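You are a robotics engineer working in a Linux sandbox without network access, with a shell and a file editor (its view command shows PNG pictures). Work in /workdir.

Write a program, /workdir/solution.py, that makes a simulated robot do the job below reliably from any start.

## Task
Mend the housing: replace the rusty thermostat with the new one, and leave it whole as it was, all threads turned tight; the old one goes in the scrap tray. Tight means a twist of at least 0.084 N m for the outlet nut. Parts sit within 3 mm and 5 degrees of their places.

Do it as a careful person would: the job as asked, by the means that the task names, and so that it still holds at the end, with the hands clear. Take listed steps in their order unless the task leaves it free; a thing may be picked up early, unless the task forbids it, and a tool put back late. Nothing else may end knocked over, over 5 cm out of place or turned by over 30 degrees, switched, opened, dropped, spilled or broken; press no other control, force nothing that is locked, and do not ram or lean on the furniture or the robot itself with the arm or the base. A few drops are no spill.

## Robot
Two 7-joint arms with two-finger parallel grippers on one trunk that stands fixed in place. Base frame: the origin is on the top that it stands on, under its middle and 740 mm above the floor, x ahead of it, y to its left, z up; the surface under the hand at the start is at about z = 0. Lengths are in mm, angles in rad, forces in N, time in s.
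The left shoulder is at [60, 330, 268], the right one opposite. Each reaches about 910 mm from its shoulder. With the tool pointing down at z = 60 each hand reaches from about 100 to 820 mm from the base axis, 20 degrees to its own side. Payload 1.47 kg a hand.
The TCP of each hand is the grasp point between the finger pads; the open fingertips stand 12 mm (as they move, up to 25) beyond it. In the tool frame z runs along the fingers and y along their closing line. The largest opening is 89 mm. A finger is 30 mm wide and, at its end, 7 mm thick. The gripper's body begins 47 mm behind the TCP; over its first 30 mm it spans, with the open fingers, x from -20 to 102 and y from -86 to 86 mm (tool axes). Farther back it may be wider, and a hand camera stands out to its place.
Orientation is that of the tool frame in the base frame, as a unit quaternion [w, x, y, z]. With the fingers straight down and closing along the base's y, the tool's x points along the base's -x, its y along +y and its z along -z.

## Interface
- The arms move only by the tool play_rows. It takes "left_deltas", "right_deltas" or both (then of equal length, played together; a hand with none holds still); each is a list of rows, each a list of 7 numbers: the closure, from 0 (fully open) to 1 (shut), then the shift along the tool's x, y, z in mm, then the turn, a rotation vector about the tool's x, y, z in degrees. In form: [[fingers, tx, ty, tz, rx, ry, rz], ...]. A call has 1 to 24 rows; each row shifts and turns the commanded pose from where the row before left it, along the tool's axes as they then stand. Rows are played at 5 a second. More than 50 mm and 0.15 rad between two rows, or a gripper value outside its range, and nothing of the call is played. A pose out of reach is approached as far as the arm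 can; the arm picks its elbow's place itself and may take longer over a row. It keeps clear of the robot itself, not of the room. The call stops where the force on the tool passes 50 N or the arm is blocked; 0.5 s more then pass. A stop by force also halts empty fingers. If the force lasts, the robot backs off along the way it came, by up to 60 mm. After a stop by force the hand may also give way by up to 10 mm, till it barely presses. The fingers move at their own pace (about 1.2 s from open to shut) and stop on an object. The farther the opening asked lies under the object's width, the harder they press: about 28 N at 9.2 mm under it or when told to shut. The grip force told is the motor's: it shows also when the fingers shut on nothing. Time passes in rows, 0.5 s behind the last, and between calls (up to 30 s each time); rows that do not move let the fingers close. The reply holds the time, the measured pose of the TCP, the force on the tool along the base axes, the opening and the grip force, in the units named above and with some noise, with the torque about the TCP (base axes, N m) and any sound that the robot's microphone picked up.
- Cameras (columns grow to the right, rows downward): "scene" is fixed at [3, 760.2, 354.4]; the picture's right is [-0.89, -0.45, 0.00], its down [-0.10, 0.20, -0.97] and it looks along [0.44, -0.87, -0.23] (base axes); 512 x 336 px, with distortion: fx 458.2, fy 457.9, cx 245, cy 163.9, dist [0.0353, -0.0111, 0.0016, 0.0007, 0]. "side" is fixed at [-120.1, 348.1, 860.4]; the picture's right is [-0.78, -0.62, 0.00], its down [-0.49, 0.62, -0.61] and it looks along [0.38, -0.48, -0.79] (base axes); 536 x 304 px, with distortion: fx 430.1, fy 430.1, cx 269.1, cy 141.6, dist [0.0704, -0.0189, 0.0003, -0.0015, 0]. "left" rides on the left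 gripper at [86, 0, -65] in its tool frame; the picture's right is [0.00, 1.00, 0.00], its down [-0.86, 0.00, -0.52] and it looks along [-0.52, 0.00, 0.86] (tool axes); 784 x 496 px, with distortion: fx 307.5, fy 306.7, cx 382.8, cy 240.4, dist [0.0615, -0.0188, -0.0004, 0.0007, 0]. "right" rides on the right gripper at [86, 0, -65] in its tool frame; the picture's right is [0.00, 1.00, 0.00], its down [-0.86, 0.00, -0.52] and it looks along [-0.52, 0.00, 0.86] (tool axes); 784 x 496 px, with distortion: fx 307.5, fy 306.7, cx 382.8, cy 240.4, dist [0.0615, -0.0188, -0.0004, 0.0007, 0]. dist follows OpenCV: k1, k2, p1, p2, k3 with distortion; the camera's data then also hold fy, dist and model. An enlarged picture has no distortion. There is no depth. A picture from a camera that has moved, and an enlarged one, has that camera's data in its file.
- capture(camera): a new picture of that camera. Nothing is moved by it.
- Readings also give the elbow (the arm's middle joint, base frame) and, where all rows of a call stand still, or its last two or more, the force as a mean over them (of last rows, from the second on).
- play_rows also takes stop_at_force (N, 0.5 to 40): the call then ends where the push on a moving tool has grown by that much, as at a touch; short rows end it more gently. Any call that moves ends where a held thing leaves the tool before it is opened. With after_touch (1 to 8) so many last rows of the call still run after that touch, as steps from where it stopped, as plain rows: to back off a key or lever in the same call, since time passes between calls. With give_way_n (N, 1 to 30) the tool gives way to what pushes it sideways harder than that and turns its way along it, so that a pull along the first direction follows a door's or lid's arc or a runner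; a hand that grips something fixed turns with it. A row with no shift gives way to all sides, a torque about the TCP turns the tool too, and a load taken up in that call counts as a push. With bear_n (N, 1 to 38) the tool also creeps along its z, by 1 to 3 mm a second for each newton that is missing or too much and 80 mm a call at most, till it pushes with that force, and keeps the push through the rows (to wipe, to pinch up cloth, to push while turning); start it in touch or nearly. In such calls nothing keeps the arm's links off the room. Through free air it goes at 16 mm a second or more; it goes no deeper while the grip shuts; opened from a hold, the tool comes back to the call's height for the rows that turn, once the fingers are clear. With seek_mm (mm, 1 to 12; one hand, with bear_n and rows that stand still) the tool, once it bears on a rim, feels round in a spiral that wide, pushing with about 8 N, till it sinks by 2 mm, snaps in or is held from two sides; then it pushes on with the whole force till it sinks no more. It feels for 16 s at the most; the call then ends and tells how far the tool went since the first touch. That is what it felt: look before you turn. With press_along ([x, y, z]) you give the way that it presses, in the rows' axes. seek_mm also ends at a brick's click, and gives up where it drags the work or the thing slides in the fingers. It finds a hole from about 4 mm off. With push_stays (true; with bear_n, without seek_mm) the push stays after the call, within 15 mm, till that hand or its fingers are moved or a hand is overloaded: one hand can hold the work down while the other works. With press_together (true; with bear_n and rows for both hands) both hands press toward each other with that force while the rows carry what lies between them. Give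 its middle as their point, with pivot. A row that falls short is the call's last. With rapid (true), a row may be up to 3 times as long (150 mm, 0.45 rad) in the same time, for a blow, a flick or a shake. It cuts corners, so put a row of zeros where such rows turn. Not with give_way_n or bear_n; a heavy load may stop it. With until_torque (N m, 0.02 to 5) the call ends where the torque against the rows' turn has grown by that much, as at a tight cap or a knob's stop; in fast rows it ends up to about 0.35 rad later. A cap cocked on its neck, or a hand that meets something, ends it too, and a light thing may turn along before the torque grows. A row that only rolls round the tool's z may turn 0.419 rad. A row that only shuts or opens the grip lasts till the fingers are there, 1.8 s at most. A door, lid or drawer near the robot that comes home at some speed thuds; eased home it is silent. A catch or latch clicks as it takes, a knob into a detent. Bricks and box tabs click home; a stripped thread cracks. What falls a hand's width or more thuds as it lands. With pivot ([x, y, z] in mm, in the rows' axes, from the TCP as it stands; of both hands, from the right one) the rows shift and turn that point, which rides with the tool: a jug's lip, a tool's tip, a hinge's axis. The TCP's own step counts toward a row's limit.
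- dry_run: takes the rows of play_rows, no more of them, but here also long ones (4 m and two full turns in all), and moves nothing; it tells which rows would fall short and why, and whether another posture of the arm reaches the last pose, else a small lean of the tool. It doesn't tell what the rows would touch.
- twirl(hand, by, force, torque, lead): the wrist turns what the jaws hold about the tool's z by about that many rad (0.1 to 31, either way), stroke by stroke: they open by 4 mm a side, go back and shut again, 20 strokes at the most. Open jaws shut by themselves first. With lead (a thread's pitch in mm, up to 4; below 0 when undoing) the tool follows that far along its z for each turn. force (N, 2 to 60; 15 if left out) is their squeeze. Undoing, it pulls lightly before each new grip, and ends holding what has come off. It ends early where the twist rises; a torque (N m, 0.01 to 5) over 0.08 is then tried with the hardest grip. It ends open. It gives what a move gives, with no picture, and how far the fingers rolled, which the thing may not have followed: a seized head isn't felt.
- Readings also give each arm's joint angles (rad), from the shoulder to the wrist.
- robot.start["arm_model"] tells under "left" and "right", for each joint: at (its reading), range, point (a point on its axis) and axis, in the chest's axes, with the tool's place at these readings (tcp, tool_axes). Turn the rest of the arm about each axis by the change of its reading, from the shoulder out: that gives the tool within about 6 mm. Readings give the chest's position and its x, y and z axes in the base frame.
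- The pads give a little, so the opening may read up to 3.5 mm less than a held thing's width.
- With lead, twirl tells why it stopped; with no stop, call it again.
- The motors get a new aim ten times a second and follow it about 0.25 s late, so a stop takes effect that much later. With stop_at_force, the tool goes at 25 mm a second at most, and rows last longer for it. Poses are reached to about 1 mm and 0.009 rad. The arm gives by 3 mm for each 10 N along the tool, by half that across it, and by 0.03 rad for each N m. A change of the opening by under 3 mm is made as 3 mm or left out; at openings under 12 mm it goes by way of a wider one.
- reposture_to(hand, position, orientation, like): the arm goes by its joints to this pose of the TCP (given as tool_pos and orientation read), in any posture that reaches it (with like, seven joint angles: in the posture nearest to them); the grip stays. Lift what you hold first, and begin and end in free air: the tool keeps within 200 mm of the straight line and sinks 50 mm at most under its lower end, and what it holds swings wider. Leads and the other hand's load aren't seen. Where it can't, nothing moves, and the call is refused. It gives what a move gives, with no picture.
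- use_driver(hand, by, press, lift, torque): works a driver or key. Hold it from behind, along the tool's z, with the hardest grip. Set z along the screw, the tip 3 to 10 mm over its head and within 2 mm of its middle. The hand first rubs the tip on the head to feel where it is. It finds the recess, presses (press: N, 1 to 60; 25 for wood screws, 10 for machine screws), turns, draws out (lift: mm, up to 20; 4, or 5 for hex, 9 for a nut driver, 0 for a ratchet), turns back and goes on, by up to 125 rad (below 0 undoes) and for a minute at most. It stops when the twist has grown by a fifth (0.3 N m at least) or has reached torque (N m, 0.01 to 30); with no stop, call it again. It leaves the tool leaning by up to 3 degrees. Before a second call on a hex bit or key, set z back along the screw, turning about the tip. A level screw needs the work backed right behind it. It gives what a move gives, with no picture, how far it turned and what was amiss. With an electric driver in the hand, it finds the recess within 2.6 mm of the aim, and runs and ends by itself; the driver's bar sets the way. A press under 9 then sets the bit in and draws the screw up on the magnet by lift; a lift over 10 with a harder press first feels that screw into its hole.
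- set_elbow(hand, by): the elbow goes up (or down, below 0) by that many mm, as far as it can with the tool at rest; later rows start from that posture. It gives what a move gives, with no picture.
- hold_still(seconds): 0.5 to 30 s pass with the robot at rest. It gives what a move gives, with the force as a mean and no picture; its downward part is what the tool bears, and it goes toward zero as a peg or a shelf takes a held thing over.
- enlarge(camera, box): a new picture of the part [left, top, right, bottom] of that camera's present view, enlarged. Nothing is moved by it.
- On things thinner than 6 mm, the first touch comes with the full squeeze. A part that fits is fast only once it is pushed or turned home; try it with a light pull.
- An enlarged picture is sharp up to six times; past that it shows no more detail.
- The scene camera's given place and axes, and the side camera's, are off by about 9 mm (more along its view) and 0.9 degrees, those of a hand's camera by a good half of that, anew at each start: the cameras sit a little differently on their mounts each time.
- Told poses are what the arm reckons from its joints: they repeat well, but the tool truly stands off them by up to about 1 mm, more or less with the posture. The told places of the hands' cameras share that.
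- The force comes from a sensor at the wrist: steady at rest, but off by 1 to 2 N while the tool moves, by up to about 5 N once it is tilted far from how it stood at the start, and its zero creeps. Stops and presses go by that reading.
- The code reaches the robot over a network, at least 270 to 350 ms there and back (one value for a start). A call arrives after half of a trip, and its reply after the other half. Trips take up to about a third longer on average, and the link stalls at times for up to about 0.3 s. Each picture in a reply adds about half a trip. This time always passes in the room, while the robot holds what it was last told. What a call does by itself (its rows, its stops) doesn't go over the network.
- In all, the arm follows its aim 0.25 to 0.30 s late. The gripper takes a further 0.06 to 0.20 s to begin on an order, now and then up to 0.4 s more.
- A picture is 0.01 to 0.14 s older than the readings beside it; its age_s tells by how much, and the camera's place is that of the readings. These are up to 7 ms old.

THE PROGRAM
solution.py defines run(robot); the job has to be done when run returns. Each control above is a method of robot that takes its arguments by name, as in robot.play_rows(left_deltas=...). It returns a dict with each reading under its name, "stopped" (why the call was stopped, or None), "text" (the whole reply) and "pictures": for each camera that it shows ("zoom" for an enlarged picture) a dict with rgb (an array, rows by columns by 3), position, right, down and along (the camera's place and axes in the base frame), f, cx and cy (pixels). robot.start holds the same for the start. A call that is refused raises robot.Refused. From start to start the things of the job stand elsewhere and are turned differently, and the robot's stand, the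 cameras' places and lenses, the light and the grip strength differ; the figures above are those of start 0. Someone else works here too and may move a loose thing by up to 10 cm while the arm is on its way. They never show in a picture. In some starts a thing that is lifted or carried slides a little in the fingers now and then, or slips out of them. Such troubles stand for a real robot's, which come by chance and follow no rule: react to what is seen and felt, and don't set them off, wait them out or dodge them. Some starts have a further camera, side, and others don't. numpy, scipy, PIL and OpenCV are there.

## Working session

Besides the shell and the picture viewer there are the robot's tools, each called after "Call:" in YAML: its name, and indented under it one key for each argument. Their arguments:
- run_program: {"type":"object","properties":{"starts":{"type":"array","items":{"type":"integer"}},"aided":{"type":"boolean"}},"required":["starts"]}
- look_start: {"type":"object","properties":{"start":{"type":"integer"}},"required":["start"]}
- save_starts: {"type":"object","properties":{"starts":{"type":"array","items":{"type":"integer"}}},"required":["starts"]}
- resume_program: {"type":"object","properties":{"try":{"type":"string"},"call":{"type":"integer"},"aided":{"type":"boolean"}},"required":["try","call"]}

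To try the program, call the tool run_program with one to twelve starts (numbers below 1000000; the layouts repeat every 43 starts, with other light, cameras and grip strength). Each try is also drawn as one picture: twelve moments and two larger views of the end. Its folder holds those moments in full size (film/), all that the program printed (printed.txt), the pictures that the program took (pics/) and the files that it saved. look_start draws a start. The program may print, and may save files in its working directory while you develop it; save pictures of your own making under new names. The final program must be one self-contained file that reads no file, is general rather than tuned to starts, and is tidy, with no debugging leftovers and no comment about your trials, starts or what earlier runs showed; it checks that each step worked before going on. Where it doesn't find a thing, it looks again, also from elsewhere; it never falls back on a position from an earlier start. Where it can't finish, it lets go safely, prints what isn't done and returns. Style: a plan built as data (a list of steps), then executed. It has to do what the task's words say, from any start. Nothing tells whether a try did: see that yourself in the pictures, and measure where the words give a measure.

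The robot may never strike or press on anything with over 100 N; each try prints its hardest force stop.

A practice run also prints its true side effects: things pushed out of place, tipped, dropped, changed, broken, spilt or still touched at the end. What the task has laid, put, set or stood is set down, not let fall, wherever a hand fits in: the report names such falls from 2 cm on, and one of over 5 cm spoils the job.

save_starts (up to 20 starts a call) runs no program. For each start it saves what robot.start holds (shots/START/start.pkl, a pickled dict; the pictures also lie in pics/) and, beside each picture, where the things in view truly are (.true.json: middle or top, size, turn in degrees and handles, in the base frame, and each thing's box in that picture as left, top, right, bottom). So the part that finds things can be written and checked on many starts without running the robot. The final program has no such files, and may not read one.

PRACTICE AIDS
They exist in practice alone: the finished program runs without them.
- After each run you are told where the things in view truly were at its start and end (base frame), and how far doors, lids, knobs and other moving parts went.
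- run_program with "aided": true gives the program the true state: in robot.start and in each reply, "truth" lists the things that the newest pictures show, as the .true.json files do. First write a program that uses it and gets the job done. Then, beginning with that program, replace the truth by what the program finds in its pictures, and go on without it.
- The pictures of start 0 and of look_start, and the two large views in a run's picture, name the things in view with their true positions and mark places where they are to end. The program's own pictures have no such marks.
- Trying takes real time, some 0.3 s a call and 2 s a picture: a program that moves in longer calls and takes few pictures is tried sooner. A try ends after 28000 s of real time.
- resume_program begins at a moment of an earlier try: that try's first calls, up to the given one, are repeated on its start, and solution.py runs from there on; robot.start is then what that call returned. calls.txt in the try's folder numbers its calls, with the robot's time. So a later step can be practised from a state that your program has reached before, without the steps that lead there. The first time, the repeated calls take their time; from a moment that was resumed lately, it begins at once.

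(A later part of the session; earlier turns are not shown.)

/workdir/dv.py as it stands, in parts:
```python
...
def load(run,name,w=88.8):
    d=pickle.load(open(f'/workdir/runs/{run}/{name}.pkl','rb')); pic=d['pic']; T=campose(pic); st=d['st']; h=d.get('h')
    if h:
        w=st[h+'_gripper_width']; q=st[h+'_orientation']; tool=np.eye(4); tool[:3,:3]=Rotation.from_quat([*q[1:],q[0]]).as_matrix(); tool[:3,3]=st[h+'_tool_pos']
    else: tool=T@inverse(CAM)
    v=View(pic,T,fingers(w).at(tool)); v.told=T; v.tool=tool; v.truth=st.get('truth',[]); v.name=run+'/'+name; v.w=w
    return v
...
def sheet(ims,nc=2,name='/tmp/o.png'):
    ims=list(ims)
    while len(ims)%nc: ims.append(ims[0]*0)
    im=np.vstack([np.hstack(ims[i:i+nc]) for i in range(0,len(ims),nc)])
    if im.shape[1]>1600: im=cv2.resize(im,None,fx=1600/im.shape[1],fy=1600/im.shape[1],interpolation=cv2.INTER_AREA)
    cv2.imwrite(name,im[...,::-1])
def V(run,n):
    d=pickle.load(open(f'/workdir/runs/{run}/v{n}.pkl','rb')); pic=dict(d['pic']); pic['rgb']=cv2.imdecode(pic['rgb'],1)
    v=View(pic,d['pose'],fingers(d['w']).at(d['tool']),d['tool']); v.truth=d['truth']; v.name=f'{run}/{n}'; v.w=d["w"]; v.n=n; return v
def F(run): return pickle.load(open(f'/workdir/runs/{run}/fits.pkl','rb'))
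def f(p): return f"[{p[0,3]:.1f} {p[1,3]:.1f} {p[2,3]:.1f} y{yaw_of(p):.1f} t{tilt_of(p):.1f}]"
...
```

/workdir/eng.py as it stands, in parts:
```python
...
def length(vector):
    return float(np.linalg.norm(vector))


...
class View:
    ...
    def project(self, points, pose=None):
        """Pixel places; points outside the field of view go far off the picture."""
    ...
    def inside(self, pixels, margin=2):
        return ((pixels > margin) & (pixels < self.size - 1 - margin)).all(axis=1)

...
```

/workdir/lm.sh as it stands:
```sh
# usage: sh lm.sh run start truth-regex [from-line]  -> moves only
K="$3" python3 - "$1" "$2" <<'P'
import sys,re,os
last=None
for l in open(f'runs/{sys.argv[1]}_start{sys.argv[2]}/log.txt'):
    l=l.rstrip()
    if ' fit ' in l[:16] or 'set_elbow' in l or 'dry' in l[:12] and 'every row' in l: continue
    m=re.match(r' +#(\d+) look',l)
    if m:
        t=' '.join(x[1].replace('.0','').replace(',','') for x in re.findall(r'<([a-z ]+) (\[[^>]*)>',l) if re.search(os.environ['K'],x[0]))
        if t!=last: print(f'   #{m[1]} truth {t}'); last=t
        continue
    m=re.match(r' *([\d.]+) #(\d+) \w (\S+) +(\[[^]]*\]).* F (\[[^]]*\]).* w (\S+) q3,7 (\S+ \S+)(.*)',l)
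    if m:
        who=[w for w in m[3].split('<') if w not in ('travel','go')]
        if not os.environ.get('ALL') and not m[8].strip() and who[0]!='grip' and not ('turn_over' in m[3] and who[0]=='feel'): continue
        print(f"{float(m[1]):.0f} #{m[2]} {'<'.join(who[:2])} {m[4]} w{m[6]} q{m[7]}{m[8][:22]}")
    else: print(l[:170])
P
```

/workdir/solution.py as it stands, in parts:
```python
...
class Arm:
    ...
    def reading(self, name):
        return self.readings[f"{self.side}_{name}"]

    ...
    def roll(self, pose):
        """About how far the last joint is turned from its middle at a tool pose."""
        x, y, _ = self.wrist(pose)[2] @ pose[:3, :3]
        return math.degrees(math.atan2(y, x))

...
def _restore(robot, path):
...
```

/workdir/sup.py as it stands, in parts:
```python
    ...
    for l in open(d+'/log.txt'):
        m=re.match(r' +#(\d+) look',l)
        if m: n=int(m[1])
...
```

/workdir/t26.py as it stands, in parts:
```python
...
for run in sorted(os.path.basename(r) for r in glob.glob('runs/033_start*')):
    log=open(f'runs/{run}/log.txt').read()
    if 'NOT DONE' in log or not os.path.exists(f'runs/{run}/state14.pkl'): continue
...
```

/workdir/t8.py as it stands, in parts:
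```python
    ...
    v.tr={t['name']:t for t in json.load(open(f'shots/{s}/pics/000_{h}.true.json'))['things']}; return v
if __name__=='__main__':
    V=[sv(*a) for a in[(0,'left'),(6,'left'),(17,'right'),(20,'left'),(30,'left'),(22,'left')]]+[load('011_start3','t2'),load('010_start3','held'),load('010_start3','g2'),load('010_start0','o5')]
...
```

Call:
run_program:
  starts: [130,131,134,137,140,142,146,150,153,156,158,161]
  aided: true

```text
start 130: the program ran to its end; ended at 1036 s after 439 calls; force stops 0; side effects: none; picture: runs/040_start130/film.png
truly, at the start (base frame, mm): new thermostat middle [273.0, 81.0, 21.0], turned -163.0 degrees; outlet gasket middle [450.0, 18.0, 64.0], turned 0.0 degrees; water outlet middle [450.0, 46.0, 102.0], turned 0.0 degrees; outlet nut middle [401.0, 30.0, 90.0], turned 0.0 degrees; outlet nut middle [499.0, 30.0, 90.0], turned 0.0 degrees; scrap tray top [770.0, 60.0, 4.0], turned 0.0 degrees; thermostat leaflet middle [367.0, 336.0, 133.0], turned 4.0 degrees; thermostat housing middle [450.0, 26.0, 49.0], turned 0.0 degrees; spares board middle [160.0, 40.0, 17.0], turned 0.0 degrees
truly, at the end (base frame, mm): new thermostat middle [450.0, 30.0, 56.0], turned 179.0 degrees; outlet gasket middle [450.0, 18.0, 64.0], turned 0.0 degrees; water outlet middle [449.0, 45.0, 101.0], turned 0.0 degrees; outlet nut middle [400.0, 30.0, 90.0], turned -22.0 degrees; outlet nut middle [498.0, 30.0, 90.0], turned -30.0 degrees; rusty thermostat middle [745.0, 35.0, 25.0], turned 28.0 degrees; scrap tray top [770.0, 60.0, 4.0], turned 0.0 degrees; thermostat housing middle [449.0, 26.0, 49.0], turned 0.0 degrees; thermostat leaflet middle [367.0, 336.0, 133.0], turned 4.0 degrees; spares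 board middle [160.0, 40.0, 17.0], turned 0.0 degrees; scrap tray middle [770.0, 60.0, 15.0], turned 0.0 degrees
setback (screw on the second nut): the right arm fell short of its goal
setback (screw on the second nut): the right arm fell short of its goal
setback (screw on the second nut): the fingers met something on the way to the second nut
SLIDE second nut [-0.03  0.29  2.04] [ 0.79  0.64 -0.58]
END 1036.1 439 pics 104 cpu 67.451523838

start 131: the program ran to its end; ended at 508 s after 177 calls; force stops 0; side effects: none; picture: runs/040_start131/film.png
truly, at the start (base frame, mm): new thermostat middle [338.0, -23.0, 21.0], turned 39.0 degrees; outlet gasket middle [500.0, 18.0, 64.0], turned 0.0 degrees; water outlet middle [500.0, 46.0, 102.0], turned 0.0 degrees; outlet nut middle [451.0, 30.0, 90.0], turned 0.0 degrees; outlet nut middle [549.0, 30.0, 90.0], turned 0.0 degrees; scrap tray top [820.0, 60.0, 4.0], turned 0.0 degrees; thermostat housing middle [500.0, 26.0, 49.0], turned 0.0 degrees; thermostat leaflet middle [564.0, 279.0, 133.0], turned 1.0 degrees; spares board middle [210.0, 40.0, 17.0], turned 0.0 degrees
truly, at the end (base frame, mm): new thermostat middle [338.0, -23.0, 21.0], turned 39.0 degrees; outlet gasket middle [501.0, 18.0, 64.0], turned 0.0 degrees; water outlet middle [467.0, -175.0, 38.0], turned 135.0 degrees; outlet nut middle [371.0, 106.0, 5.0], turned -131.0 degrees; outlet nut middle [605.0, -79.0, 5.0], turned 169.0 degrees; rusty thermostat middle [500.0, 30.0, 56.0], turned 0.0 degrees; scrap tray top [820.0, 60.0, 4.0], turned 0.0 degrees; thermostat housing middle [501.0, 26.0, 49.0], turned 0.0 degrees; scrap tray middle [820.0, 60.0, 15.0], turned 0.0 degrees; thermostat leaflet middle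 [564.0, 279.0, 133.0], turned 1.0 degrees
setback (take the hand away): the right arm fell short of its goal
setback (take the hand away): the right arm fell short of its goal
setback (take the hand away): the right arm fell short of its goal
NOT DONE: take off the outlet; take off the gasket; put the rusty thermostat in the scrap tray; seat the new thermostat;
END 507.5 177 pics 34 cpu 81.216276916

start 134: the program ran to its end; ended at 1375 s after 515 calls; force stops 0; side effects: none; picture: runs/040_start134/film.png
truly, at the start (base frame, mm): new thermostat middle [197.0, 202.0, 21.0], turned -133.0 degrees; outlet gasket middle [218.0, 50.0, 64.0], turned -90.0 degrees; water outlet middle [246.0, 50.0, 102.0], turned -90.0 degrees; outlet nut middle [230.0, 99.0, 90.0], turned -90.0 degrees; outlet nut middle [230.0, 1.0, 90.0], turned -90.0 degrees; scrap tray top [260.0, -270.0, 4.0], turned -90.0 degrees; thermostat leaflet middle [516.0, -18.0, 133.0], turned -83.0 degrees; spares board middle [240.0, 340.0, 17.0], turned -90.0 degrees; scrap tray middle [260.0, -270.0, 15.0], turned -90.0 degrees; thermostat housing middle [226.0, 50.0, 49.0], turned -90.0 degrees
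truly, at the end (base frame, mm): new thermostat middle [231.0, 51.0, 56.0], turned -91.0 degrees; outlet gasket middle [217.0, 51.0, 64.0], turned 90.0 degrees; water outlet middle [313.0, 69.0, 41.0], turned -71.0 degrees; outlet nut middle [230.0, 100.0, 98.0], turned 33.0 degrees; outlet nut middle [284.0, 241.0, 5.0], turned 165.0 degrees; rusty thermostat middle [244.0, -254.0, 25.0], turned -73.0 degrees; scrap tray top [260.0, -270.0, 4.0], turned -90.0 degrees; thermostat housing middle [226.0, 51.0, 49.0], turned -90.0 degrees; spares board middle [240.0, 340.0, 17.0], turned -90.0 degrees; thermostat leaflet middle [516.0, -18.0, 133.0], turned -83.0 degrees; scrap tray middle [260.0, -270.0, 15.0], turned -90.0 degrees
setback (screw on the first nut): the housing is not where it was
setback (screw on the first nut): the housing is not where it was
setback (screw on the first nut): the housing is not where it was
NOT DONE: screw on the first nut; screw on the second nut; check that the first nut is still tight
END 1374.5 515 pics 149 cpu 343.83645368

start 137: the program ran to its end; ended at 641 s after 280 calls; force stops 0; side effects: none; picture: runs/040_start137/film.png
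truly, at the start (base frame, mm): new thermostat middle [250.0, 198.0, 21.0], turned 170.0 degrees; outlet gasket middle [218.0, 50.0, 64.0], turned -90.0 degrees; water outlet middle [246.0, 50.0, 102.0], turned -90.0 degrees; outlet nut middle [230.0, 99.0, 90.0], turned -90.0 degrees; outlet nut middle [230.0, 1.0, 90.0], turned -90.0 degrees; scrap tray top [260.0, -270.0, 4.0], turned -90.0 degrees; thermostat leaflet middle [499.0, 1.0, 133.0], turned -89.0 degrees; spares board middle [240.0, 340.0, 17.0], turned -90.0 degrees; thermostat housing middle [226.0, 50.0, 49.0], turned -90.0 degrees; scrap tray middle [260.0, -270.0, 15.0], turned -90.0 degrees
truly, at the end (base frame, mm): new thermostat middle [231.0, 50.0, 56.0], turned 90.0 degrees; outlet gasket middle [202.0, -39.0, 9.0], turned -174.0 degrees; water outlet middle [305.0, -122.0, 37.0], turned 22.0 degrees; outlet nut middle [329.0, 145.0, 5.0], turned 166.0 degrees; outlet nut middle [329.0, 249.0, 5.0], turned 179.0 degrees; rusty thermostat middle [245.0, -255.0, 25.0], turned -72.0 degrees; scrap tray top [260.0, -270.0, 4.0], turned -90.0 degrees; thermostat housing middle [227.0, 50.0, 49.0], turned -90.0 degrees; scrap tray middle [260.0, -270.0, 15.0], turned -90.0 degrees; thermostat leaflet middle [499.0, 1.0, 133.0], turned -89.0 degrees
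setback (put the gasket back): the hand can't get at the gasket
setback (put the gasket back): the hand can't get at the gasket
setback (put the gasket back): the hand can't get at the gasket
NOT DONE: put the gasket back; put the outlet back; screw on the first nut; screw on the second nut; check that the firs
END 641.2 280 pics 76 cpu 44.73895011

start 140: the program ran to its end; ended at 1508 s after 343 calls; force stops 0; side effects: stat old was dropped, not set down; picture: runs/040_start140/film.png
truly, at the start (base frame, mm): new thermostat middle [225.0, 202.0, 21.0], turned -11.0 degrees; outlet gasket middle [218.0, 50.0, 64.0], turned -90.0 degrees; water outlet middle [246.0, 50.0, 102.0], turned -90.0 degrees; outlet nut middle [230.0, 99.0, 90.0], turned -90.0 degrees; outlet nut middle [230.0, 1.0, 90.0], turned -90.0 degrees; scrap tray top [260.0, -270.0, 4.0], turned -90.0 degrees; thermostat leaflet middle [487.0, 62.0, 133.0], turned -86.0 degrees; scrap tray middle [260.0, -270.0, 15.0], turned -90.0 degrees; thermostat housing middle [226.0, 50.0, 49.0], turned -90.0 degrees; spares board middle [240.0, 340.0, 17.0], turned -90.0 degrees
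truly, at the end (base frame, mm): new thermostat middle [225.0, 202.0, 21.0], turned -11.0 degrees; outlet gasket middle [171.0, -121.0, 2.0], turned 90.0 degrees; water outlet middle [305.0, -96.0, 37.0], turned 16.0 degrees; outlet nut middle [315.0, 159.0, 5.0], turned -179.0 degrees; outlet nut middle [370.0, 364.0, 5.0], turned 76.0 degrees; rusty thermostat middle [269.0, -49.0, 22.0], turned 91.0 degrees; scrap tray top [260.0, -270.0, 4.0], turned -90.0 degrees; thermostat housing middle [226.0, 50.0, 49.0], turned -90.0 degrees; thermostat leaflet middle [487.0, 62.0, 133.0], turned -86.0 degrees; scrap tray middle [260.0, -270.0, 15.0], turned -90.0 degrees; spares board middle [240.0, 340.0, 17.0], turned -90.0 degrees
setback (put the rusty thermostat in the scrap tray): the rusty thermostat has slipped out of the fingers
setback (put the rusty thermostat in the scrap tray): the rusty thermostat is nowhere to be seen
setback (put the rusty thermostat in the scrap tray): the rusty thermostat is nowhere to be seen
STOPPED HERE 343
END 1508.1 343 pics 106 cpu 738.527416878

start 142: the program ran to its end; ended at 360 s after 139 calls; force stops 0; side effects: none; picture: runs/040_start142/film.png
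truly, at the start (base frame, mm): new thermostat middle [313.0, 187.0, 21.0], turned 141.0 degrees; outlet gasket middle [218.0, 50.0, 64.0], turned -90.0 degrees; water outlet middle [246.0, 50.0, 102.0], turned -90.0 degrees; outlet nut middle [230.0, 99.0, 90.0], turned -90.0 degrees; outlet nut middle [230.0, 1.0, 90.0], turned -90.0 degrees; scrap tray top [260.0, -270.0, 4.0], turned -90.0 degrees; thermostat leaflet middle [536.0, 73.0, 133.0], turned -94.0 degrees; thermostat housing middle [226.0, 50.0, 49.0], turned -90.0 degrees; spares board middle [240.0, 340.0, 17.0], turned -90.0 degrees; scrap tray middle [260.0, -270.0, 15.0], turned -90.0 degrees
truly, at the end (base frame, mm): new thermostat middle [313.0, 187.0, 21.0], turned 141.0 degrees; outlet gasket middle [218.0, 49.0, 64.0], turned -90.0 degrees; water outlet middle [246.0, 49.0, 102.0], turned -90.0 degrees; outlet nut middle [364.0, 110.0, 5.0], turned 152.0 degrees; outlet nut middle [277.0, -4.0, 18.0], turned 54.0 degrees; scrap tray top [260.0, -270.0, 4.0], turned -90.0 degrees; thermostat housing middle [226.0, 49.0, 49.0], turned -90.0 degrees; thermostat leaflet middle [536.0, 73.0, 133.0], turned -94.0 degrees; scrap tray middle [260.0, -270.0, 15.0], turned -90.0 degrees; spares board middle [240.0, 340.0, 17.0], turned -90.0 degrees
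setback (take off the second nut): the hand can't get at the second nut
setback (take off the second nut): the hand can't get at the second nut
setback (take off the second nut): the hand can't get at the second nut
NOT DONE: take off the second nut; take off the outlet; take off the gasket; put the rusty thermostat in the scrap tray;
END 359.8 139 pics 40 cpu 44.522953199

start 146: the program ran to its end; ended at 1185 s after 504 calls; force stops 0; side effects: none; picture: runs/040_start146/film.png
truly, at the start (base frame, mm): new thermostat middle [330.0, -67.0, 21.0], turned -162.0 degrees; outlet gasket middle [450.0, 18.0, 64.0], turned 0.0 degrees; water outlet middle [450.0, 46.0, 102.0], turned 0.0 degrees; outlet nut middle [401.0, 30.0, 90.0], turned 0.0 degrees; outlet nut middle [499.0, 30.0, 90.0], turned 0.0 degrees; scrap tray top [770.0, 60.0, 4.0], turned 0.0 degrees; thermostat housing middle [450.0, 26.0, 49.0], turned 0.0 degrees; thermostat leaflet middle [547.0, 298.0, 133.0], turned -9.0 degrees; spares board middle [160.0, 40.0, 17.0], turned 0.0 degrees
truly, at the end (base frame, mm): new thermostat middle [450.0, 30.0, 56.0], turned 180.0 degrees; outlet gasket middle [450.0, 19.0, 64.0], turned 0.0 degrees; water outlet middle [449.0, 47.0, 101.0], turned 0.0 degrees; outlet nut middle [401.0, 30.0, 90.0], turned 34.0 degrees; outlet nut middle [499.0, 30.0, 90.0], turned -80.0 degrees; rusty thermostat middle [747.0, 35.0, 25.0], turned -152.0 degrees; scrap tray top [770.0, 60.0, 4.0], turned 0.0 degrees; thermostat housing middle [450.0, 26.0, 49.0], turned 0.0 degrees; spares board middle [160.0, 40.0, 17.0], turned 0.0 degrees; thermostat leaflet middle [547.0, 298.0, 133.0], turned -9.0 degrees; scrap tray middle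 [770.0, 60.0, 15.0], turned 0.0 degrees
setback (put the rusty thermostat in the scrap tray): the rusty thermostat has slipped out of the fingers
setback (put the gasket back): the gasket has slipped out of the fingers
setback (put the outlet back): the outlet has slipped out of the fingers
setback (screw on the second nut): the second nut is not where it was
END 1184.5 504 pics 115 cpu 126.396147893

start 150: the program ran to its end; ended at 1010 s after 420 calls; force stops 0; side effects: none; picture: runs/040_start150/film.png
truly, at the start (base frame, mm): new thermostat middle [414.0, -62.0, 21.0], turned -105.0 degrees; outlet gasket middle [550.0, 18.0, 64.0], turned 0.0 degrees; water outlet middle [550.0, 46.0, 102.0], turned 0.0 degrees; outlet nut middle [501.0, 30.0, 90.0], turned 0.0 degrees; outlet nut middle [599.0, 30.0, 90.0], turned 0.0 degrees; scrap tray top [870.0, 60.0, 4.0], turned 0.0 degrees; thermostat leaflet middle [636.0, 326.0, 133.0], turned 2.0 degrees; thermostat housing middle [550.0, 26.0, 49.0], turned 0.0 degrees; spares board middle [260.0, 40.0, 17.0], turned 0.0 degrees
truly, at the end (base frame, mm): new thermostat middle [551.0, 30.0, 56.0], turned 179.0 degrees; outlet gasket middle [551.0, 19.0, 64.0], turned 0.0 degrees; water outlet middle [551.0, 47.0, 101.0], turned 0.0 degrees; outlet nut middle [502.0, 31.0, 90.0], turned 22.0 degrees; outlet nut middle [600.0, 31.0, 90.0], turned -23.0 degrees; rusty thermostat middle [837.0, 25.0, 25.0], turned 24.0 degrees; scrap tray top [870.0, 60.0, 4.0], turned 0.0 degrees; thermostat housing middle [551.0, 27.0, 49.0], turned 0.0 degrees; spares board middle [260.0, 40.0, 17.0], turned 0.0 degrees; thermostat leaflet middle [636.0, 326.0, 133.0], turned 2.0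 degrees; scrap tray middle [870.0, 60.0, 15.0], turned 0.0 degrees
setback (take off the first nut): the first nut has slipped out of the fingers
setback (take off the gasket): the gasket has slipped out of the fingers
setback (screw on the second nut): the second nut has slipped out of the fingers
END 1009.4 420 pics 97 cpu 68.139563193

start 153: the program ran to its end; ended at 50 s after 36 calls; force stops 0; side effects: none; picture: runs/040_start153/film.png
truly, at the start (base frame, mm): new thermostat middle [295.0, 139.0, 21.0], turned 92.0 degrees; outlet gasket middle [450.0, 18.0, 64.0], turned 0.0 degrees; water outlet middle [450.0, 46.0, 102.0], turned 0.0 degrees; outlet nut middle [401.0, 30.0, 90.0], turned 0.0 degrees; outlet nut middle [499.0, 30.0, 90.0], turned 0.0 degrees; scrap tray top [770.0, 60.0, 4.0], turned 0.0 degrees; thermostat leaflet middle [496.0, 339.0, 133.0], turned 3.0 degrees; thermostat housing middle [450.0, 26.0, 49.0], turned 0.0 degrees; spares board middle [160.0, 40.0, 17.0], turned 0.0 degrees
truly, at the end (base frame, mm): new thermostat middle [295.0, 139.0, 21.0], turned 92.0 degrees; outlet gasket middle [450.0, 18.0, 64.0], turned 0.0 degrees; water outlet middle [450.0, 46.0, 102.0], turned 0.0 degrees; outlet nut middle [401.0, 30.0, 90.0], turned 0.0 degrees; outlet nut middle [499.0, 30.0, 90.0], turned 0.0 degrees; scrap tray top [770.0, 60.0, 4.0], turned 0.0 degrees; thermostat housing middle [450.0, 26.0, 49.0], turned 0.0 degrees; thermostat leaflet middle [496.0, 339.0, 133.0], turned 3.0 degrees; spares board middle [160.0, 40.0, 17.0], turned 0.0 degrees; scrap tray middle [770.0, 60.0, 15.0], turned 0.0 degrees
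setback (choose the arm): the left arm fell short of its goal
setback (choose the arm): the left arm fell short of its goal
setback (choose the arm): the left arm fell short of its goal
NOT DONE: choose the arm; calibrate the hand camera; find the new thermostat and stand it up; take off the first nut; ta
END 49.8 36 pics 9 cpu 10.368240781

start 156: the program ran to its end; ended at 817 s after 351 calls; force stops 0; side effects: none; picture: runs/040_start156/film.png
truly, at the start (base frame, mm): new thermostat middle [270.0, 205.0, 21.0], turned -133.0 degrees; outlet gasket middle [450.0, 18.0, 64.0], turned 0.0 degrees; water outlet middle [450.0, 46.0, 102.0], turned 0.0 degrees; outlet nut middle [401.0, 30.0, 90.0], turned 0.0 degrees; outlet nut middle [499.0, 30.0, 90.0], turned 0.0 degrees; scrap tray top [770.0, 60.0, 4.0], turned 0.0 degrees; thermostat leaflet middle [564.0, 273.0, 133.0], turned -7.0 degrees; thermostat housing middle [450.0, 26.0, 49.0], turned 0.0 degrees; spares board middle [160.0, 40.0, 17.0], turned 0.0 degrees
truly, at the end (base frame, mm): new thermostat middle [451.0, 31.0, 56.0], turned 180.0 degrees; outlet gasket middle [502.0, 14.0, 42.0], turned 36.0 degrees; water outlet middle [435.0, -152.0, 37.0], turned 105.0 degrees; outlet nut middle [356.0, 8.0, 5.0], turned -165.0 degrees; outlet nut middle [303.0, 66.0, 5.0], turned -125.0 degrees; rusty thermostat middle [745.0, 34.0, 25.0], turned 28.0 degrees; scrap tray top [770.0, 60.0, 4.0], turned 0.0 degrees; thermostat housing middle [450.0, 26.0, 49.0], turned 0.0 degrees; spares board middle [160.0, 40.0, 17.0], turned 0.0 degrees; thermostat leaflet middle [564.0, 273.0, 133.0], turned -7.0 degrees
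setback (put the gasket back): the gasket is nowhere to be seen
setback (put the gasket back): the gasket is nowhere to be seen
setback (put the gasket back): the gasket is nowhere to be seen
NOT DONE: put the gasket back; put the outlet back; screw on the first nut; screw on the second nut; check that the firs
END 817.3 351 pics 113 cpu 65.321622097

start 158: the program ran to its end; ended at 1339 s after 576 calls; force stops 0; side effects: none; picture: runs/040_start158/film.png
truly, at the start (base frame, mm): new thermostat middle [391.0, 212.0, 21.0], turned 77.0 degrees; outlet gasket middle [218.0, 50.0, 64.0], turned -90.0 degrees; water outlet middle [246.0, 50.0, 102.0], turned -90.0 degrees; outlet nut middle [230.0, 99.0, 90.0], turned -90.0 degrees; outlet nut middle [230.0, 1.0, 90.0], turned -90.0 degrees; scrap tray top [260.0, -270.0, 4.0], turned -90.0 degrees; thermostat leaflet middle [539.0, 2.0, 133.0], turned -91.0 degrees; thermostat housing middle [226.0, 50.0, 49.0], turned -90.0 degrees; spares board middle [240.0, 340.0, 17.0], turned -90.0 degrees; scrap tray middle [260.0, -270.0, 15.0], turned -90.0 degrees
truly, at the end (base frame, mm): new thermostat middle [235.0, 50.0, 56.0], turned 85.0 degrees; outlet gasket middle [224.0, 51.0, 64.0], turned -94.0 degrees; water outlet middle [251.0, 49.0, 101.0], turned -94.0 degrees; outlet nut middle [239.0, 99.0, 90.0], turned -56.0 degrees; outlet nut middle [232.0, 1.0, 90.0], turned -66.0 degrees; rusty thermostat middle [241.0, -286.0, 25.0], turned -73.0 degrees; scrap tray top [252.0, -304.0, 4.0], turned -101.0 degrees; thermostat housing middle [232.0, 51.0, 49.0], turned -94.0 degrees; spares board middle [240.0, 340.0, 17.0], turned -90.0 degrees; thermostat leaflet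 middle [539.0, 2.0, 133.0], turned -91.0 degrees
SLIDE gasket [ 0.38 -0.16 -2.65] [-2.65 -0.67 -0.53]
setback (put the outlet back): the outlet has slipped out of the fingers
setback (screw on the second nut): the second nut has slipped out of the fingers
setback (screw on the second nut): the left arm fell short of its goal
END 1338.9 576 pics 132 cpu 122.922387919

start 161: the program ran to its end; ended at 1067 s after 441 calls; force stops 0; side effects: none; picture: runs/040_start161/film.png
truly, at the start (base frame, mm): new thermostat middle [249.0, 254.0, 21.0], turned 162.0 degrees; outlet gasket middle [550.0, 18.0, 64.0], turned 0.0 degrees; water outlet middle [550.0, 46.0, 102.0], turned 0.0 degrees; outlet nut middle [501.0, 30.0, 90.0], turned 0.0 degrees; outlet nut middle [599.0, 30.0, 90.0], turned 0.0 degrees; scrap tray top [870.0, 60.0, 4.0], turned 0.0 degrees; thermostat leaflet middle [591.0, 277.0, 133.0], turned 6.0 degrees; thermostat housing middle [550.0, 26.0, 49.0], turned 0.0 degrees; spares board middle [260.0, 40.0, 17.0], turned 0.0 degrees
truly, at the end (base frame, mm): new thermostat middle [550.0, 29.0, 56.0], turned -179.0 degrees; outlet gasket middle [550.0, 16.0, 64.0], turned 0.0 degrees; water outlet middle [550.0, 45.0, 101.0], turned 0.0 degrees; outlet nut middle [501.0, 29.0, 90.0], turned -13.0 degrees; outlet nut middle [599.0, 30.0, 90.0], turned 39.0 degrees; rusty thermostat middle [839.0, 29.0, 25.0], turned 25.0 degrees; scrap tray top [870.0, 60.0, 4.0], turned 0.0 degrees; thermostat housing middle [550.0, 25.0, 49.0], turned 1.0 degrees; thermostat leaflet middle [591.0, 277.0, 133.0], turned 6.0 degrees; spares board middle [260.0, 40.0, 17.0], turned 0.0 degrees; scrap tray middle [870.0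, 60.0, 15.0], turned 0.0 degrees
setback (seat the new thermostat): the new thermostat has slipped out of the fingers
setback (put the gasket back): the gasket has slipped out of the fingers
setback (put the outlet back): the outlet has slipped out of the fingers
setback (put the outlet back): the outlet is not where it was
END 1066.4 441 pics 102 cpu 81.429568888
```

```bash
cd /workdir; for s in 130 131 134 137 140 142 146 150 153 156 158 161; do echo "## $s"; grep -E "^(TESTDROP|setback)" runs/040_start$s/log.txt | sed 's/setback ([^)]*): the /  - /' | cut -c1-90 | uniq -c | sed 's/^ *1 //; s/^ *//' | grep -v "slipped out"; done; sed -n '/STEP 1 /,$p' runs/040_start153/log.txt | head -5 | cut -c1-300; grep -n "fell short\|short" runs/040_start153/calls.txt | head -3 | cut -c1-400; tail -n +6 runs/040_start153/calls.txt | head -4 | cut -c1-300
```

```text
## 130
TESTDROP first nut [585.0 -35.0 112.7 y120.4 t0.0]
TESTDROP gasket [300.0 -64.9 6.7 y74.8 t0.0]
TESTDROP new thermostat [448.6 29.8 34.0 y-179.9 t0.1]
TESTDROP first nut [400.0 30.1 91.7 y0.1 t0.0]
2   - right arm fell short of its goal
- fingers met something on the way to the second nut
## 131
TESTDROP outlet [500.0 -150.0 95.0 y104.7 t0.0]
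15   - right arm fell short of its goal
## 134
TESTDROP gasket [190.0 -120.0 45.0 y105.8 t0.0]
TESTDROP outlet [267.1 0.9 122.3 y-49.6 t0.2]
3   - outlet is nowhere to be seen
- left arm fell short of its goal
8   - housing is not where it was
## 137
TESTDROP outlet [310.0 -110.0 42.0 y15.0 t0.0]
- left arm was stopped: test drop
TESTDROP gasket [159.5 -119.0 122.0 y107.0 t0.0]
TESTDROP gasket [216.5 -51.0 122.1 y-152.0 t0.0]
7   - hand can't get at the gasket
## 140
TESTDROP rusty thermostat [240.0 -140.8 122.0 y101.0 t0.0]
2   - rusty thermostat is nowhere to be seen
## 142
TESTDROP first nut [365.0 110.1 -0.7 y152.1 t0.0]
TESTDROP second nut [277.0 3.8 148.0 y77.6 t0.1]
7   - hand can't get at the second nut
## 146
TESTDROP gasket [610.0 -45.0 45.0 y-44.3 t0.0]
TESTDROP rusty thermostat [663.6 36.6 91.7 y-151.8 t0.0]
TESTDROP gasket [448.4 30.4 71.9 y0.2 t0.1]
TESTDROP outlet [450.3 -12.7 122.1 y24.5 t0.1]
- second nut is not where it was
## 150
TESTDROP first nut [400.0 29.9 45.0 y-117.8 t0.0]
TESTDROP gasket [415.0 145.0 14.0 y-15.7 t0.0]
TESTDROP new thermostat [550.8 29.8 36.4 y179.8 t0.1]
TESTDROP second nut [512.1 -68.1 148.3 y62.8 t0.1]
## 153
8   - left arm fell short of its goal
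## 156
TESTDROP first nut [337.6 -8.7 148.1 y-174.4 t0.0]
TESTDROP second nut [305.0 65.0 45.0 y-116.2 t0.0]
TESTDROP gasket [451.1 29.3 122.0 y-0.2 t0.1]
7   - gasket is nowhere to be seen
## 158
TESTDROP first nut [295.0 185.0 17.5 y151.4 t0.1]
TESTDROP outlet [355.1 -85.0 122.0 y15.1 t0.0]
TESTDROP outlet [230.6 49.4 116.0 y-90.2 t0.1]
TESTDROP second nut [323.6 83.3 148.1 y85.5 t0.1]
- left arm fell short of its goal
## 161
TESTDROP gasket [400.0 -65.0 70.0 y60.2 t0.0]
TESTDROP new thermostat [249.6 254.3 288.9 y161.0 t0.3]
TESTDROP gasket [550.0 30.6 91.1 y0.6 t0.1]
TESTDROP outlet [550.4 29.9 116.5 y0.4 t0.2]
- outlet is not where it was
=== STEP 1 choose the arm after call 4 t 8.6 cpu 7
setback (choose the arm): the left arm fell short of its goal
  15.8 #6 r grip<free_hand<recover       [369.9 -149.6 381.0 y-14.7 t20.0] told-cmd [-0.22 -0.31  0.54] F [-0.1, -0.2, -0.2] Tz -0.01 w 88.7 q3,7 -52 -130
  18.4 #7 r move<travel<go<locate<recover [446.4 35.0 205.0 y-14.8 t0.0] told-cmd [-0.65  0.24 -0.31] F [0.0, 0.0, -0.1] Tz 0.0 w 88.7 q3,7 -48 -133
  19.9 #8 set_elbow {'hand': 'right', 'by': 150} -> {'tool_pos': [446.0, 34.4, 203.8], 'elbow': [125.0, -229.0, 539.9], 'wrist_torque': [-0.01, -0.01, 0.0], 'gripper_width': 88.7} right hand out of reach, approached as far as the arm can: row 1
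6 15.8 s play_rows
7 18.4 s play_rows
8 19.9 s set_elbow
9 20.3 s capture
```

```bash
cd /workdir; ls runs/040_start153; grep -E "^ +[0-9.]+ #[1-5] " runs/040_start153/log.txt | cut -c1-200; python3 - <<'E'
import pickle,glob
from dv import *
for d in sorted(glob.glob('runs/040_start*'))+sorted(glob.glob('runs/038_start*')):
    try: st=pickle.load(open(d+'/state2.pkl','rb')); tag='2'
    except: st=pickle.load(open(d+'/state15.pkl','rb')); tag='15'
    s1=pickle.load(open(d+'/state1.pkl','rb'))
    k=0 if st['arm']=='right' else 1
    a=st['arms'][k]; r=a['readings']; b=s1['arms'][k]['readings']
    print(d[5:],a['side'],a['shoulder'].round(0),'before',np.degrees(b[a['side']+'_joint angles']).round(0),'after',np.degrees(r[a['side']+'_joint angles']).round(0),r[a['side']+'_tool_pos'])
st=pickle.load(open('runs/040_start153/state15.pkl','rb')); print([l for l in st['arms'][0]['readings']['text'].split('\n') if not l.startswith(('right','chest'))])
print([(j['range']) for j in st['arms'][0]['readings']['arm_model']['left']['joints']] if 'joints' in st['arms'][0]['readings']['arm_model']['left'] else st['arms'][0]['readings']['arm_model']['left']['range'])
E
```

```text
calls.txt
film
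film.png
fits.pkl
log.txt
pics
printed.txt
solution.py
state0.pkl
state1.pkl
state15.pkl
v13.pkl
v17.pkl
v2.pkl
v21.pkl
v25.pkl
v29.pkl
v33.pkl
v4.pkl
v9.pkl
   2.4 #1 l move<travel<find_housing     [370.0 150.0 380.0 y15.0 t20.0] told-cmd [-0.32 -0.33  0.34] F [-0.6, -0.2, -0.2] Tz 0.02 w 88.7 q3,7 -126 168
   8.6 #3 r move<travel<find_housing     [370.0 -150.0 380.0 y-15.0 t20.0] told-cmd [-0.02 -0.71  0.64] F [0.2, -0.9, -0.5] Tz -0.03 w 88.7 q3,7 -52 -130
040_start130 left [ 60. 330. 268.] before [  20.   -9.    1.  101.   12.  104. -142.] after [  10.    1.   -7.   70.    0.  109. -135.] [489.9, 311.7, 498.8]
040_start131 left [ 60. 330. 268.] before [  24.   -9.   -3.  101.   12.  104. -142.] after [  14.    0.  -11.   70.    0.  109. -135.] [488.6, 308.6, 499.1]
040_start134 right [  60. -330.  268.] before [  37.  -10.  -14.  101.   10.  103. -140.] after [  26.    1.  -23.   71.   -0.  109. -135.] [488.7, -311.2, 497.9]
040_start137 right [  60. -330.  268.] before [  38.  -10.  -14.  101.   10.  104. -140.] after [  26.    1.  -24.   70.    0.  109. -135.] [490.4, -311.3, 497.1]
040_start140 right [  60. -330.  268.] before [  19.   -9.    2.  101.   12.  104. -143.] after [   9.    1.   -7.   70.    0.  109. -135.] [490.6, -309.6, 497.8]
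040_start142 right [  60. -330.  268.] before [  60.  -11.  -33.  101.    7.  103. -137.] after [  46.    1.  -44.   71.    1.  109. -135.] [489.9, -309.9, 497.1]
040_start146 left [ 60. 330. 268.] before [  22.   -9.   -1.  101.   12.  104. -142.] after [  12.    1.  -10.   70.    0.  109. -135.] [489.0, 310.3, 497.9]
040_start150 left [ 60. 330. 268.] before [  38.   -7.  -13.  100.   -1.   87. -139.] after [  26.    1.  -24.   70.    0.  109. -135.] [488.5, 309.7, 498.6]
040_start153 left [ 60. 330. 268.] before [  89.   63. -126.   94.   51.  139.  168.] after [  35.   66. -152.   64.   87.  155.  175.] [486.1, 306.2, 490.2]
040_start156 left [ 60. 330. 268.] before [  23.  -10.   -1.  101.   12.  104. -142.] after [  12.    1.  -10.   70.    0.  109. -135.] [489.1, 309.9, 497.9]
040_start158 right [  60. -330.  268.] before [  57.  -11.  -31.  101.    8.  103. -137.] after [  43.    2.  -42.   70.    1.  110. -136.] [490.3, -310.5, 497.4]
040_start161 left [ 60. 330. 268.] before [  43.   -7.  -17.  100.   -2.   87. -139.] after [  30.    1.  -28.   70.    0.  109. -136.] [489.5, 311.4, 497.7]
038_start115 right [  60. -330.  268.] before [  53.  -11.  -28.  101.    8.  103. -138.] after [  40.    1.  -38.   70.    1.  109. -135.] [490.4, -309.9, 497.5]
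038_start20 left [ 60. 330. 268.] before [  38.   -7.  -13.  100.   -1.   87. -140.] after [  26.    1.  -24.   71.    0.  109. -135.] [489.7, 309.9, 497.4]
038_start31 left [ 60. 330. 268.] before [  19.   -9.    2.  101.   12.  104. -142.] after [   9.    1.   -7.   70.    1.  109. -135.] [490.2, 311.4, 498.5]
038_start50 left [ 60. 330. 268.] before [  28.   -6.   -3.   99.   -0.   88. -140.] after [  16.    1.  -14.   70.    0.  109. -135.] [490.3, 310.1, 498.8]
038_start53 left [ 60. 330. 268.] before [  29.  -10.   -7.  101.   11.  104. -141.] after [  18.    1.  -16.   70.    1.  109. -135.] [489.6, 309.3, 497.8]
038_start7 left [ 60. 330. 268.] before [  36.   -7.  -11.  100.   -2.   87. -139.] after [  24.    0.  -22.   71.    0.  109. -135.] [490.5, 310.3, 497.1]
038_start73 right [  60. -330.  268.] before [  60.  -12.  -33.  101.    7.  103. -137.] after [  46.    1.  -44.   70.    1.  109. -136.] [490.0, -310.4, 497.3]
038_start90 left [ 60. 330. 268.] before [  22.   -7.    2.   99.    0.   88. -141.] after [  11.    0.   -8.   71.   -0.  109. -135.] [489.4, 310.9, 497.8]
['time: 47.1', 'left_tool_pos: [486.1, 306.2, 490.2]', 'left_orientation: [-0.008, -0.348, 0.938, 0.008]', 'left_wrist_force: [-0.2, -0.1, 0.0]', 'left_wrist_torque: [0.03, -0.01, 0.01]', 'left_gripper_width: 88.7', 'left_grip_force: 0.0', 'left_joint angles: [0.616, 1.157, -2.653, 1.114, 1.513, 2.705, 3.054]', 'left_elbow: [278.0, 206.0, 428.0]', 'left hand out of reach, approached as far as the arm can: row 1 (row 1: joint 7 at its end (1 is at the shoulder); short by 9.0 mm and 0.035 rad)', "left joints allow a turn about the tool's z of: [6.283, 0.0]"]
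[[-3.05433, 3.05433], [-2.02458, 2.05949], [-3.05433, 3.05433], [-0.05236, 3.15905], [-3.05433, 3.05433], [-1.65806, 3.10669], [-3.05433, 3.05433]]
```

```bash
cd /workdir; cat > t27.py <<'E'
import pickle,glob
from dv import *
import solution as s
class R: start=None
for d in ['runs/040_start153']+sorted(glob.glob('runs/040_start1[346]*'))+sorted(glob.glob('runs/038_start*')):
    j=s._restore(R,d+'/state0.pkl'); out=[]
    for a in j.arms:
        q=np.degrees(a.reading('joint angles')); out.append(f"{a.side[0]} {f(a.command)} q{q.round(0)[[0,2,4,6]]} roll {a.sign*a.roll(a.command):.0f}")
    print(d[9:],*out)
E
python3 t27.py | sed 's/ t1[0-9.]*//g' | cut -c1-170; ls shots | head -50 | tr '\n' ' '
```

```text
start153 l [473.6 307.7 287.1 y0.1] q[  83. -119.   54.  137.] roll -177 r [437.3 -152.3 265.7 y-0.1] q[  83.  -52.  -16. -141.] roll -155
start130 l [362.5 148.3 335.1 y-0.0] q[  23.    6.    3. -152.] roll -149 r [429.5 -171.9 261.6 y-0.0] q[  83.  -52.  -20. -140.] roll -157
start131 l [341.4 191.7 361.5 y-0.0] q[  26.    0.    0. -154.] roll -154 r [426.5 -179.7 296.4 y-0.0] q[  82.  -49.  -20. -140.] roll -158
start134 l [389.1 250.9 281.0 y-0.0] q[  65.  -40.  -24. -144.] roll -166 r [446.8 -119.9 276.5 y-0.0] q[  41.  -11.   -1. -150.] roll -152
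start137 l [397.9 237.2 339.0 y-0.0] q[  83.  -46.  -29. -135.] roll -165 r [384.1 -79.7 340.2 y-0.2] q[  44.   -5.   -1. -141.] roll -142
start140 l [399.3 234.6 358.9 y0.1] q[  84.  -45.  -28. -135.] roll -164 r [485.4 -112.9 268.0 y-0.0] q[  22.    5.    0. -153.] roll -153
start142 l [424.4 184.7 263.7 y-0.1] q[  39.  -15.   -5. -154.] roll -158 r [368.0 -135.0 324.5 y-0.1] q[  62.  -24.  -10. -138.] roll -148
start146 l [344.1 187.0 342.1 y-0.0] q[  24.    2.    1. -154.] roll -153 r [423.5 -184.7 268.0 y0.1] q[  81.  -50.  -22. -139.] roll -158
start161 l [418.6 196.8 283.2 y0.0] q[  43.  -20.   -7. -153.] roll -159 r [549.6 -329.9 283.7 y-0.0] q[-102.   88.   26.  160.] roll -180
start115 l [414.4 205.3 268.2 y-0.0] q[  38.  -16.   -6. -155.] roll -161 r [372.1 -122.8 301.1 y-0.0] q[  57.  -19.   -7. -140.] roll -146
start20 l [424.2 185.1 296.7 y-0.0] q[  39.  -15.   -5. -154.] roll -158 r [354.3 -167.7 332.8 y-0.1] q[  62.  -25.  -13. -138.] roll -151
start31 l [353.9 166.7 328.3 y-0.1] q[  21.    6.    3. -154.] roll -151 r [433.9 -330.0 328.5 y-0.0] q[  78.  -53.  -35. -147.] roll 180
start50 l [394.5 242.3 315.4 y-0.0] q[  25.   -8.   -4. -162.] roll -165 r [442.5 -135.9 266.2 y-0.0] q[  62.  -33.   -6. -148.] roll -153
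start53 l [413.5 208.0 275.8 y-0.0] q[  28.   -8.   -3. -158.] roll -161 r [549.8 -330.0 274.8 y-0.1] q[ 105.  -82.  -40. -150.] roll -180
start7 l [512.5 353.5 309.7 y-0.1] q[  71. -115.   54.  135.] roll 177 r [453.2 -94.3 279.5 y-0.0] q[  25.    5.    0. -149.] roll -149
start73 l [404.2 225.7 304.6 y0.1] q[  37.  -17.   -7. -157.] roll -163 r [370.9 -125.7 322.1 y-0.0] q[  63.  -24.   -9. -138.] roll -147
start90 l [334.7 203.3 363.6 y-0.0] q[  23.    1.    1. -156.] roll -155 r [370.9 -126.8 325.3 y-0.1] q[  63.  -24.   -9. -138.] roll -147
0 1 10 11 12 13 14 15 16 17 18 19 2 20 21 22 23 24 25 26 27 28 29 3 30 31 32 4 5 6 7 8 9 
```

```bash
cd /workdir; for s in 131 130 158; do echo "## $s"; ALL=1 sh lm.sh 040 $s zzz | grep -B5 -A3 -m1 "fell short" | cut -c1-200; done; python3 - <<'E'
import pickle
st=pickle.load(open('runs/040_start131/state15.pkl','rb')); print([l for l in st['arms'][1]['readings']['text'].split('\n') if not l.startswith(('left','chest','time','right_w','right_g'))])
E
echo "## 134"; sh lm.sh 040 134 'water' | sed -n '/STEP 11/,/STEP 12/p' | cut -c1-150
```

```text
## 131
463 #143 feel<set_down [538.4 -184.5 113.9 y65.2 t120.0] w19.9 q-6 118
465 #145 move<set_down [538.1 -184.6 111.4 y65.5 t120.0] w19.9 q-6 118
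468 #146 feel<set_down [538.0 -184.6 83.4 y65.5 t120.0] w19.9 q-6 116
470 #147 feel<set_down [538.1 -184.6 69.4 y65.5 t120.0] w19.9 q-6 116 stopped in row 10 (ri
472 #148 grip<back_off [538.1 -184.6 69.4 y65.5 t120.0] w32.8 q-6 116
setback (take off the outlet): the right arm fell short of its goal
474 #150 grip<free_hand [561.5 -196.1 84.1 y65.1 t120.2] w44.8 q-2 124
setback (take off the outlet): the right arm fell short of its goal
477 #152 grip<free_hand [561.8 -198.7 86.1 y65.3 t120.3] w56.8 q-2 124
## 130
736 #299 move<close_look [358.8 103.9 175.0 y-120.0 t0.0] w60.1 q6 -4
740 #301 feel<close_look [419.3 68.8 175.0 y-120.0 t0.0] w60.1 q3 -11
743 #303 move<locate [404.3 112.1 205.0 y-120.1 t0.0] w24.1 q5 -7
747 #305 move<grasp [404.2 112.0 101.5 y-43.5 t0.0] w24.1 q12 -80
750 #306 feel<grasp [404.3 112.1 51.5 y-43.5 t0.0] w24.1 q12 -78
setback (screw on the second nut): the right arm fell short of its goal
753 #309 grip<free_hand [406.3 118.5 58.1 y-36.5 t2.5] w36.0 q13 -84
setback (screw on the second nut): the right arm fell short of its goal
759 #311 grip<free_hand [405.8 112.1 103.8 y-36.2 t0.1] w47.9 q15 -87
## 158
1125 #477 move<close_look [330.7 134.1 175.0 y140.0 t0.0] w60.5 q-16 2
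1129 #479 feel<close_look [285.7 80.5 175.0 y140.0 t0.0] w60.5 q-8 11
1132 #481 move<locate [331.3 88.0 205.0 y139.9 t0.0] w24.5 q-14 6
1137 #483 move<grasp [331.5 88.3 101.5 y-126.8 t0.1] w24.5 q-0 95
1140 #484 feel<grasp [331.6 88.3 51.5 y-126.8 t0.1] w24.5 q0 94
setback (screw on the second nut): the left arm fell short of its goal
1143 #487 grip<free_hand [336.7 88.1 54.6 y-110.0 t3.6] w36.5 q0 106
1145 #488 feel<free_hand [333.7 87.8 56.4 y-109.9 t2.4] w36.5 q0 108 stopped in row 4 (lef
1148 #489 move<locate [230.7 50.1 205.0 y-109.9 t0.0] w36.5 q11 125
['right_tool_pos: [564.4, -205.7, 93.8]', 'right_orientation: [-0.266, -0.467, 0.735, 0.413]', 'right_joint angles: [-0.033, 1.401, 0.271, 0.382, 0.288, 2.258, 2.231]', 'right_elbow: [358.0, -326.1, 267.9]', 'right hand out of reach, approached as far as the arm can: row 1 (row 1: the arm is stretched; short by 3.0 mm and 0.0 rad)', "right joints allow a turn about the tool's z of: [0.873, -5.585]"]
## 134
=== STEP 11 put the outlet back after call 229 t 570.8 cpu 36
587 #237 grip<close_on [341.6 -83.6 61.4 y120.4 t0.0] w31.9 q6 -2
TESTDROP outlet [267.1 0.9 122.3 y-49.6 t0.2]
setback (put the outlet back): the outlet has slipped out of the fingers
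598 #242 grip<free_hand [273.1 5.9 183.0 y40.3 t0.3] w12.0 q7 -85
   #244 truth [313 69 41] -71 69
setback (put the outlet back): the outlet is nowhere to be seen
747 #283 grip<free_hand [-159.8 245.4 174.8 y20.2 t0.1] w72.0 q12 -10
setback (put the outlet back): the outlet is nowhere to be seen
900 #324 grip<free_hand [-159.8 240.1 174.2 y19.8 t0.1] w72.0 q20 -17
setback (put the outlet back): the outlet is nowhere to be seen
1105 #380 grip<free_hand [-171.5 234.9 174.5 y39.9 t0.1] w72.0 q18 6
setback (put the outlet back): the left arm fell short of its goal
1200 #405 grip<free_hand [-42.9 76.2 344.6 y84.6 t0.3] w72.0 q16 4
done: put the outlet back
=== STEP 12 screw on the first nut after call 407 t 1203.4 cpu 326
```

```bash
cd /workdir; cat > t28.py <<'E'
from dv import *
import re,sys
def views_after(run,k=-1):
    L=open(f'runs/{run}/log.txt').read().split('\n'); i=[j for j,l in enumerate(L) if l.startswith('TESTDROP')][k]
    return [int(m[1]) for l in L[i:] if (m:=re.match(r' +#(\d+) look',l))]
if __name__=='__main__':
  ims=[]
  for s,key in ((134,'water'),(137,'gasket'),(140,'rusty'),(142,'nut'),(156,'gasket')):
    run=f'040_start{s}'; ns=views_after(run)[:9]; fits=F(run)
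    vs=[V(run,n) for n in ns]; t=[t for t in vs[0].truth if key in t['name']][-1]; c=np.array([t['centre']],float)
    print(s,t['centre'],t['yaw'],t['tilt'],[(n,max([round(x[3],2) for x in fits if x[0]==n and x[1]!='xx' and length(x[2][:2,3]-c[0,:2])<45],default=None)) for n in ns])
    good=sorted([v for v in vs if v.inside(v.project(c),60)[0]],key=lambda v:length(v.eye-c[0]))
    for v in (good[0],good[-1] if len(good)<3 else good[2]):
        x,y=v.project(c)[0]; r=int(307*95/length(v.eye-c[0])); P=np.pad(v.rgb,((300,300),(300,300),(0,0)))
        im=cv2.resize(P[int(y)+300-r:int(y)+300+r,int(x)+300-r:int(x)+300+r],(400,400),interpolation=cv2.INTER_CUBIC); im=(255*(im/255.)**.75).astype(np.uint8); cv2.putText(im,v.name[4:],(5,18),0,0.6,(255,255,0),1); ims.append(im)
  sheet(ims,4)
E
python3 t28.py
```

```text
134 [313.0, 69.0, 41.0] -71.0 69 [(244, None), (246, 0.31), (248, 0.31), (250, 0.33), (253, 0.3), (255, None), (258, 0.27), (261, 0.14), (263, None)]
137 [202.0, -39.0, 9.0] -174.0 9 [(205, None), (207, 0.87), (210, 0.79), (212, None), (216, None), (218, 0.84), (221, 0.81), (223, None), (227, None)]
140 [269.0, -49.0, 22.0] 91.0 64 [(156, None), (158, None), (160, 0.64), (163, 0.34), (165, None), (167, 0.59), (170, 0.38), (172, None), (174, 0.7)]
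142 [277.0, -4.0, 18.0] 54.0 90 [(77, None), (79, 0.71), (81, 0.84), (83, None), (86, None), (88, 0.82), (90, 0.82), (92, None), (95, None)]
156 [502.0, 14.0, 42.0] 36.0 62 [(198, None), (200, None), (202, None), (204, None), (206, None), (208, None), (212, None), (214, None), (216, None)]
```

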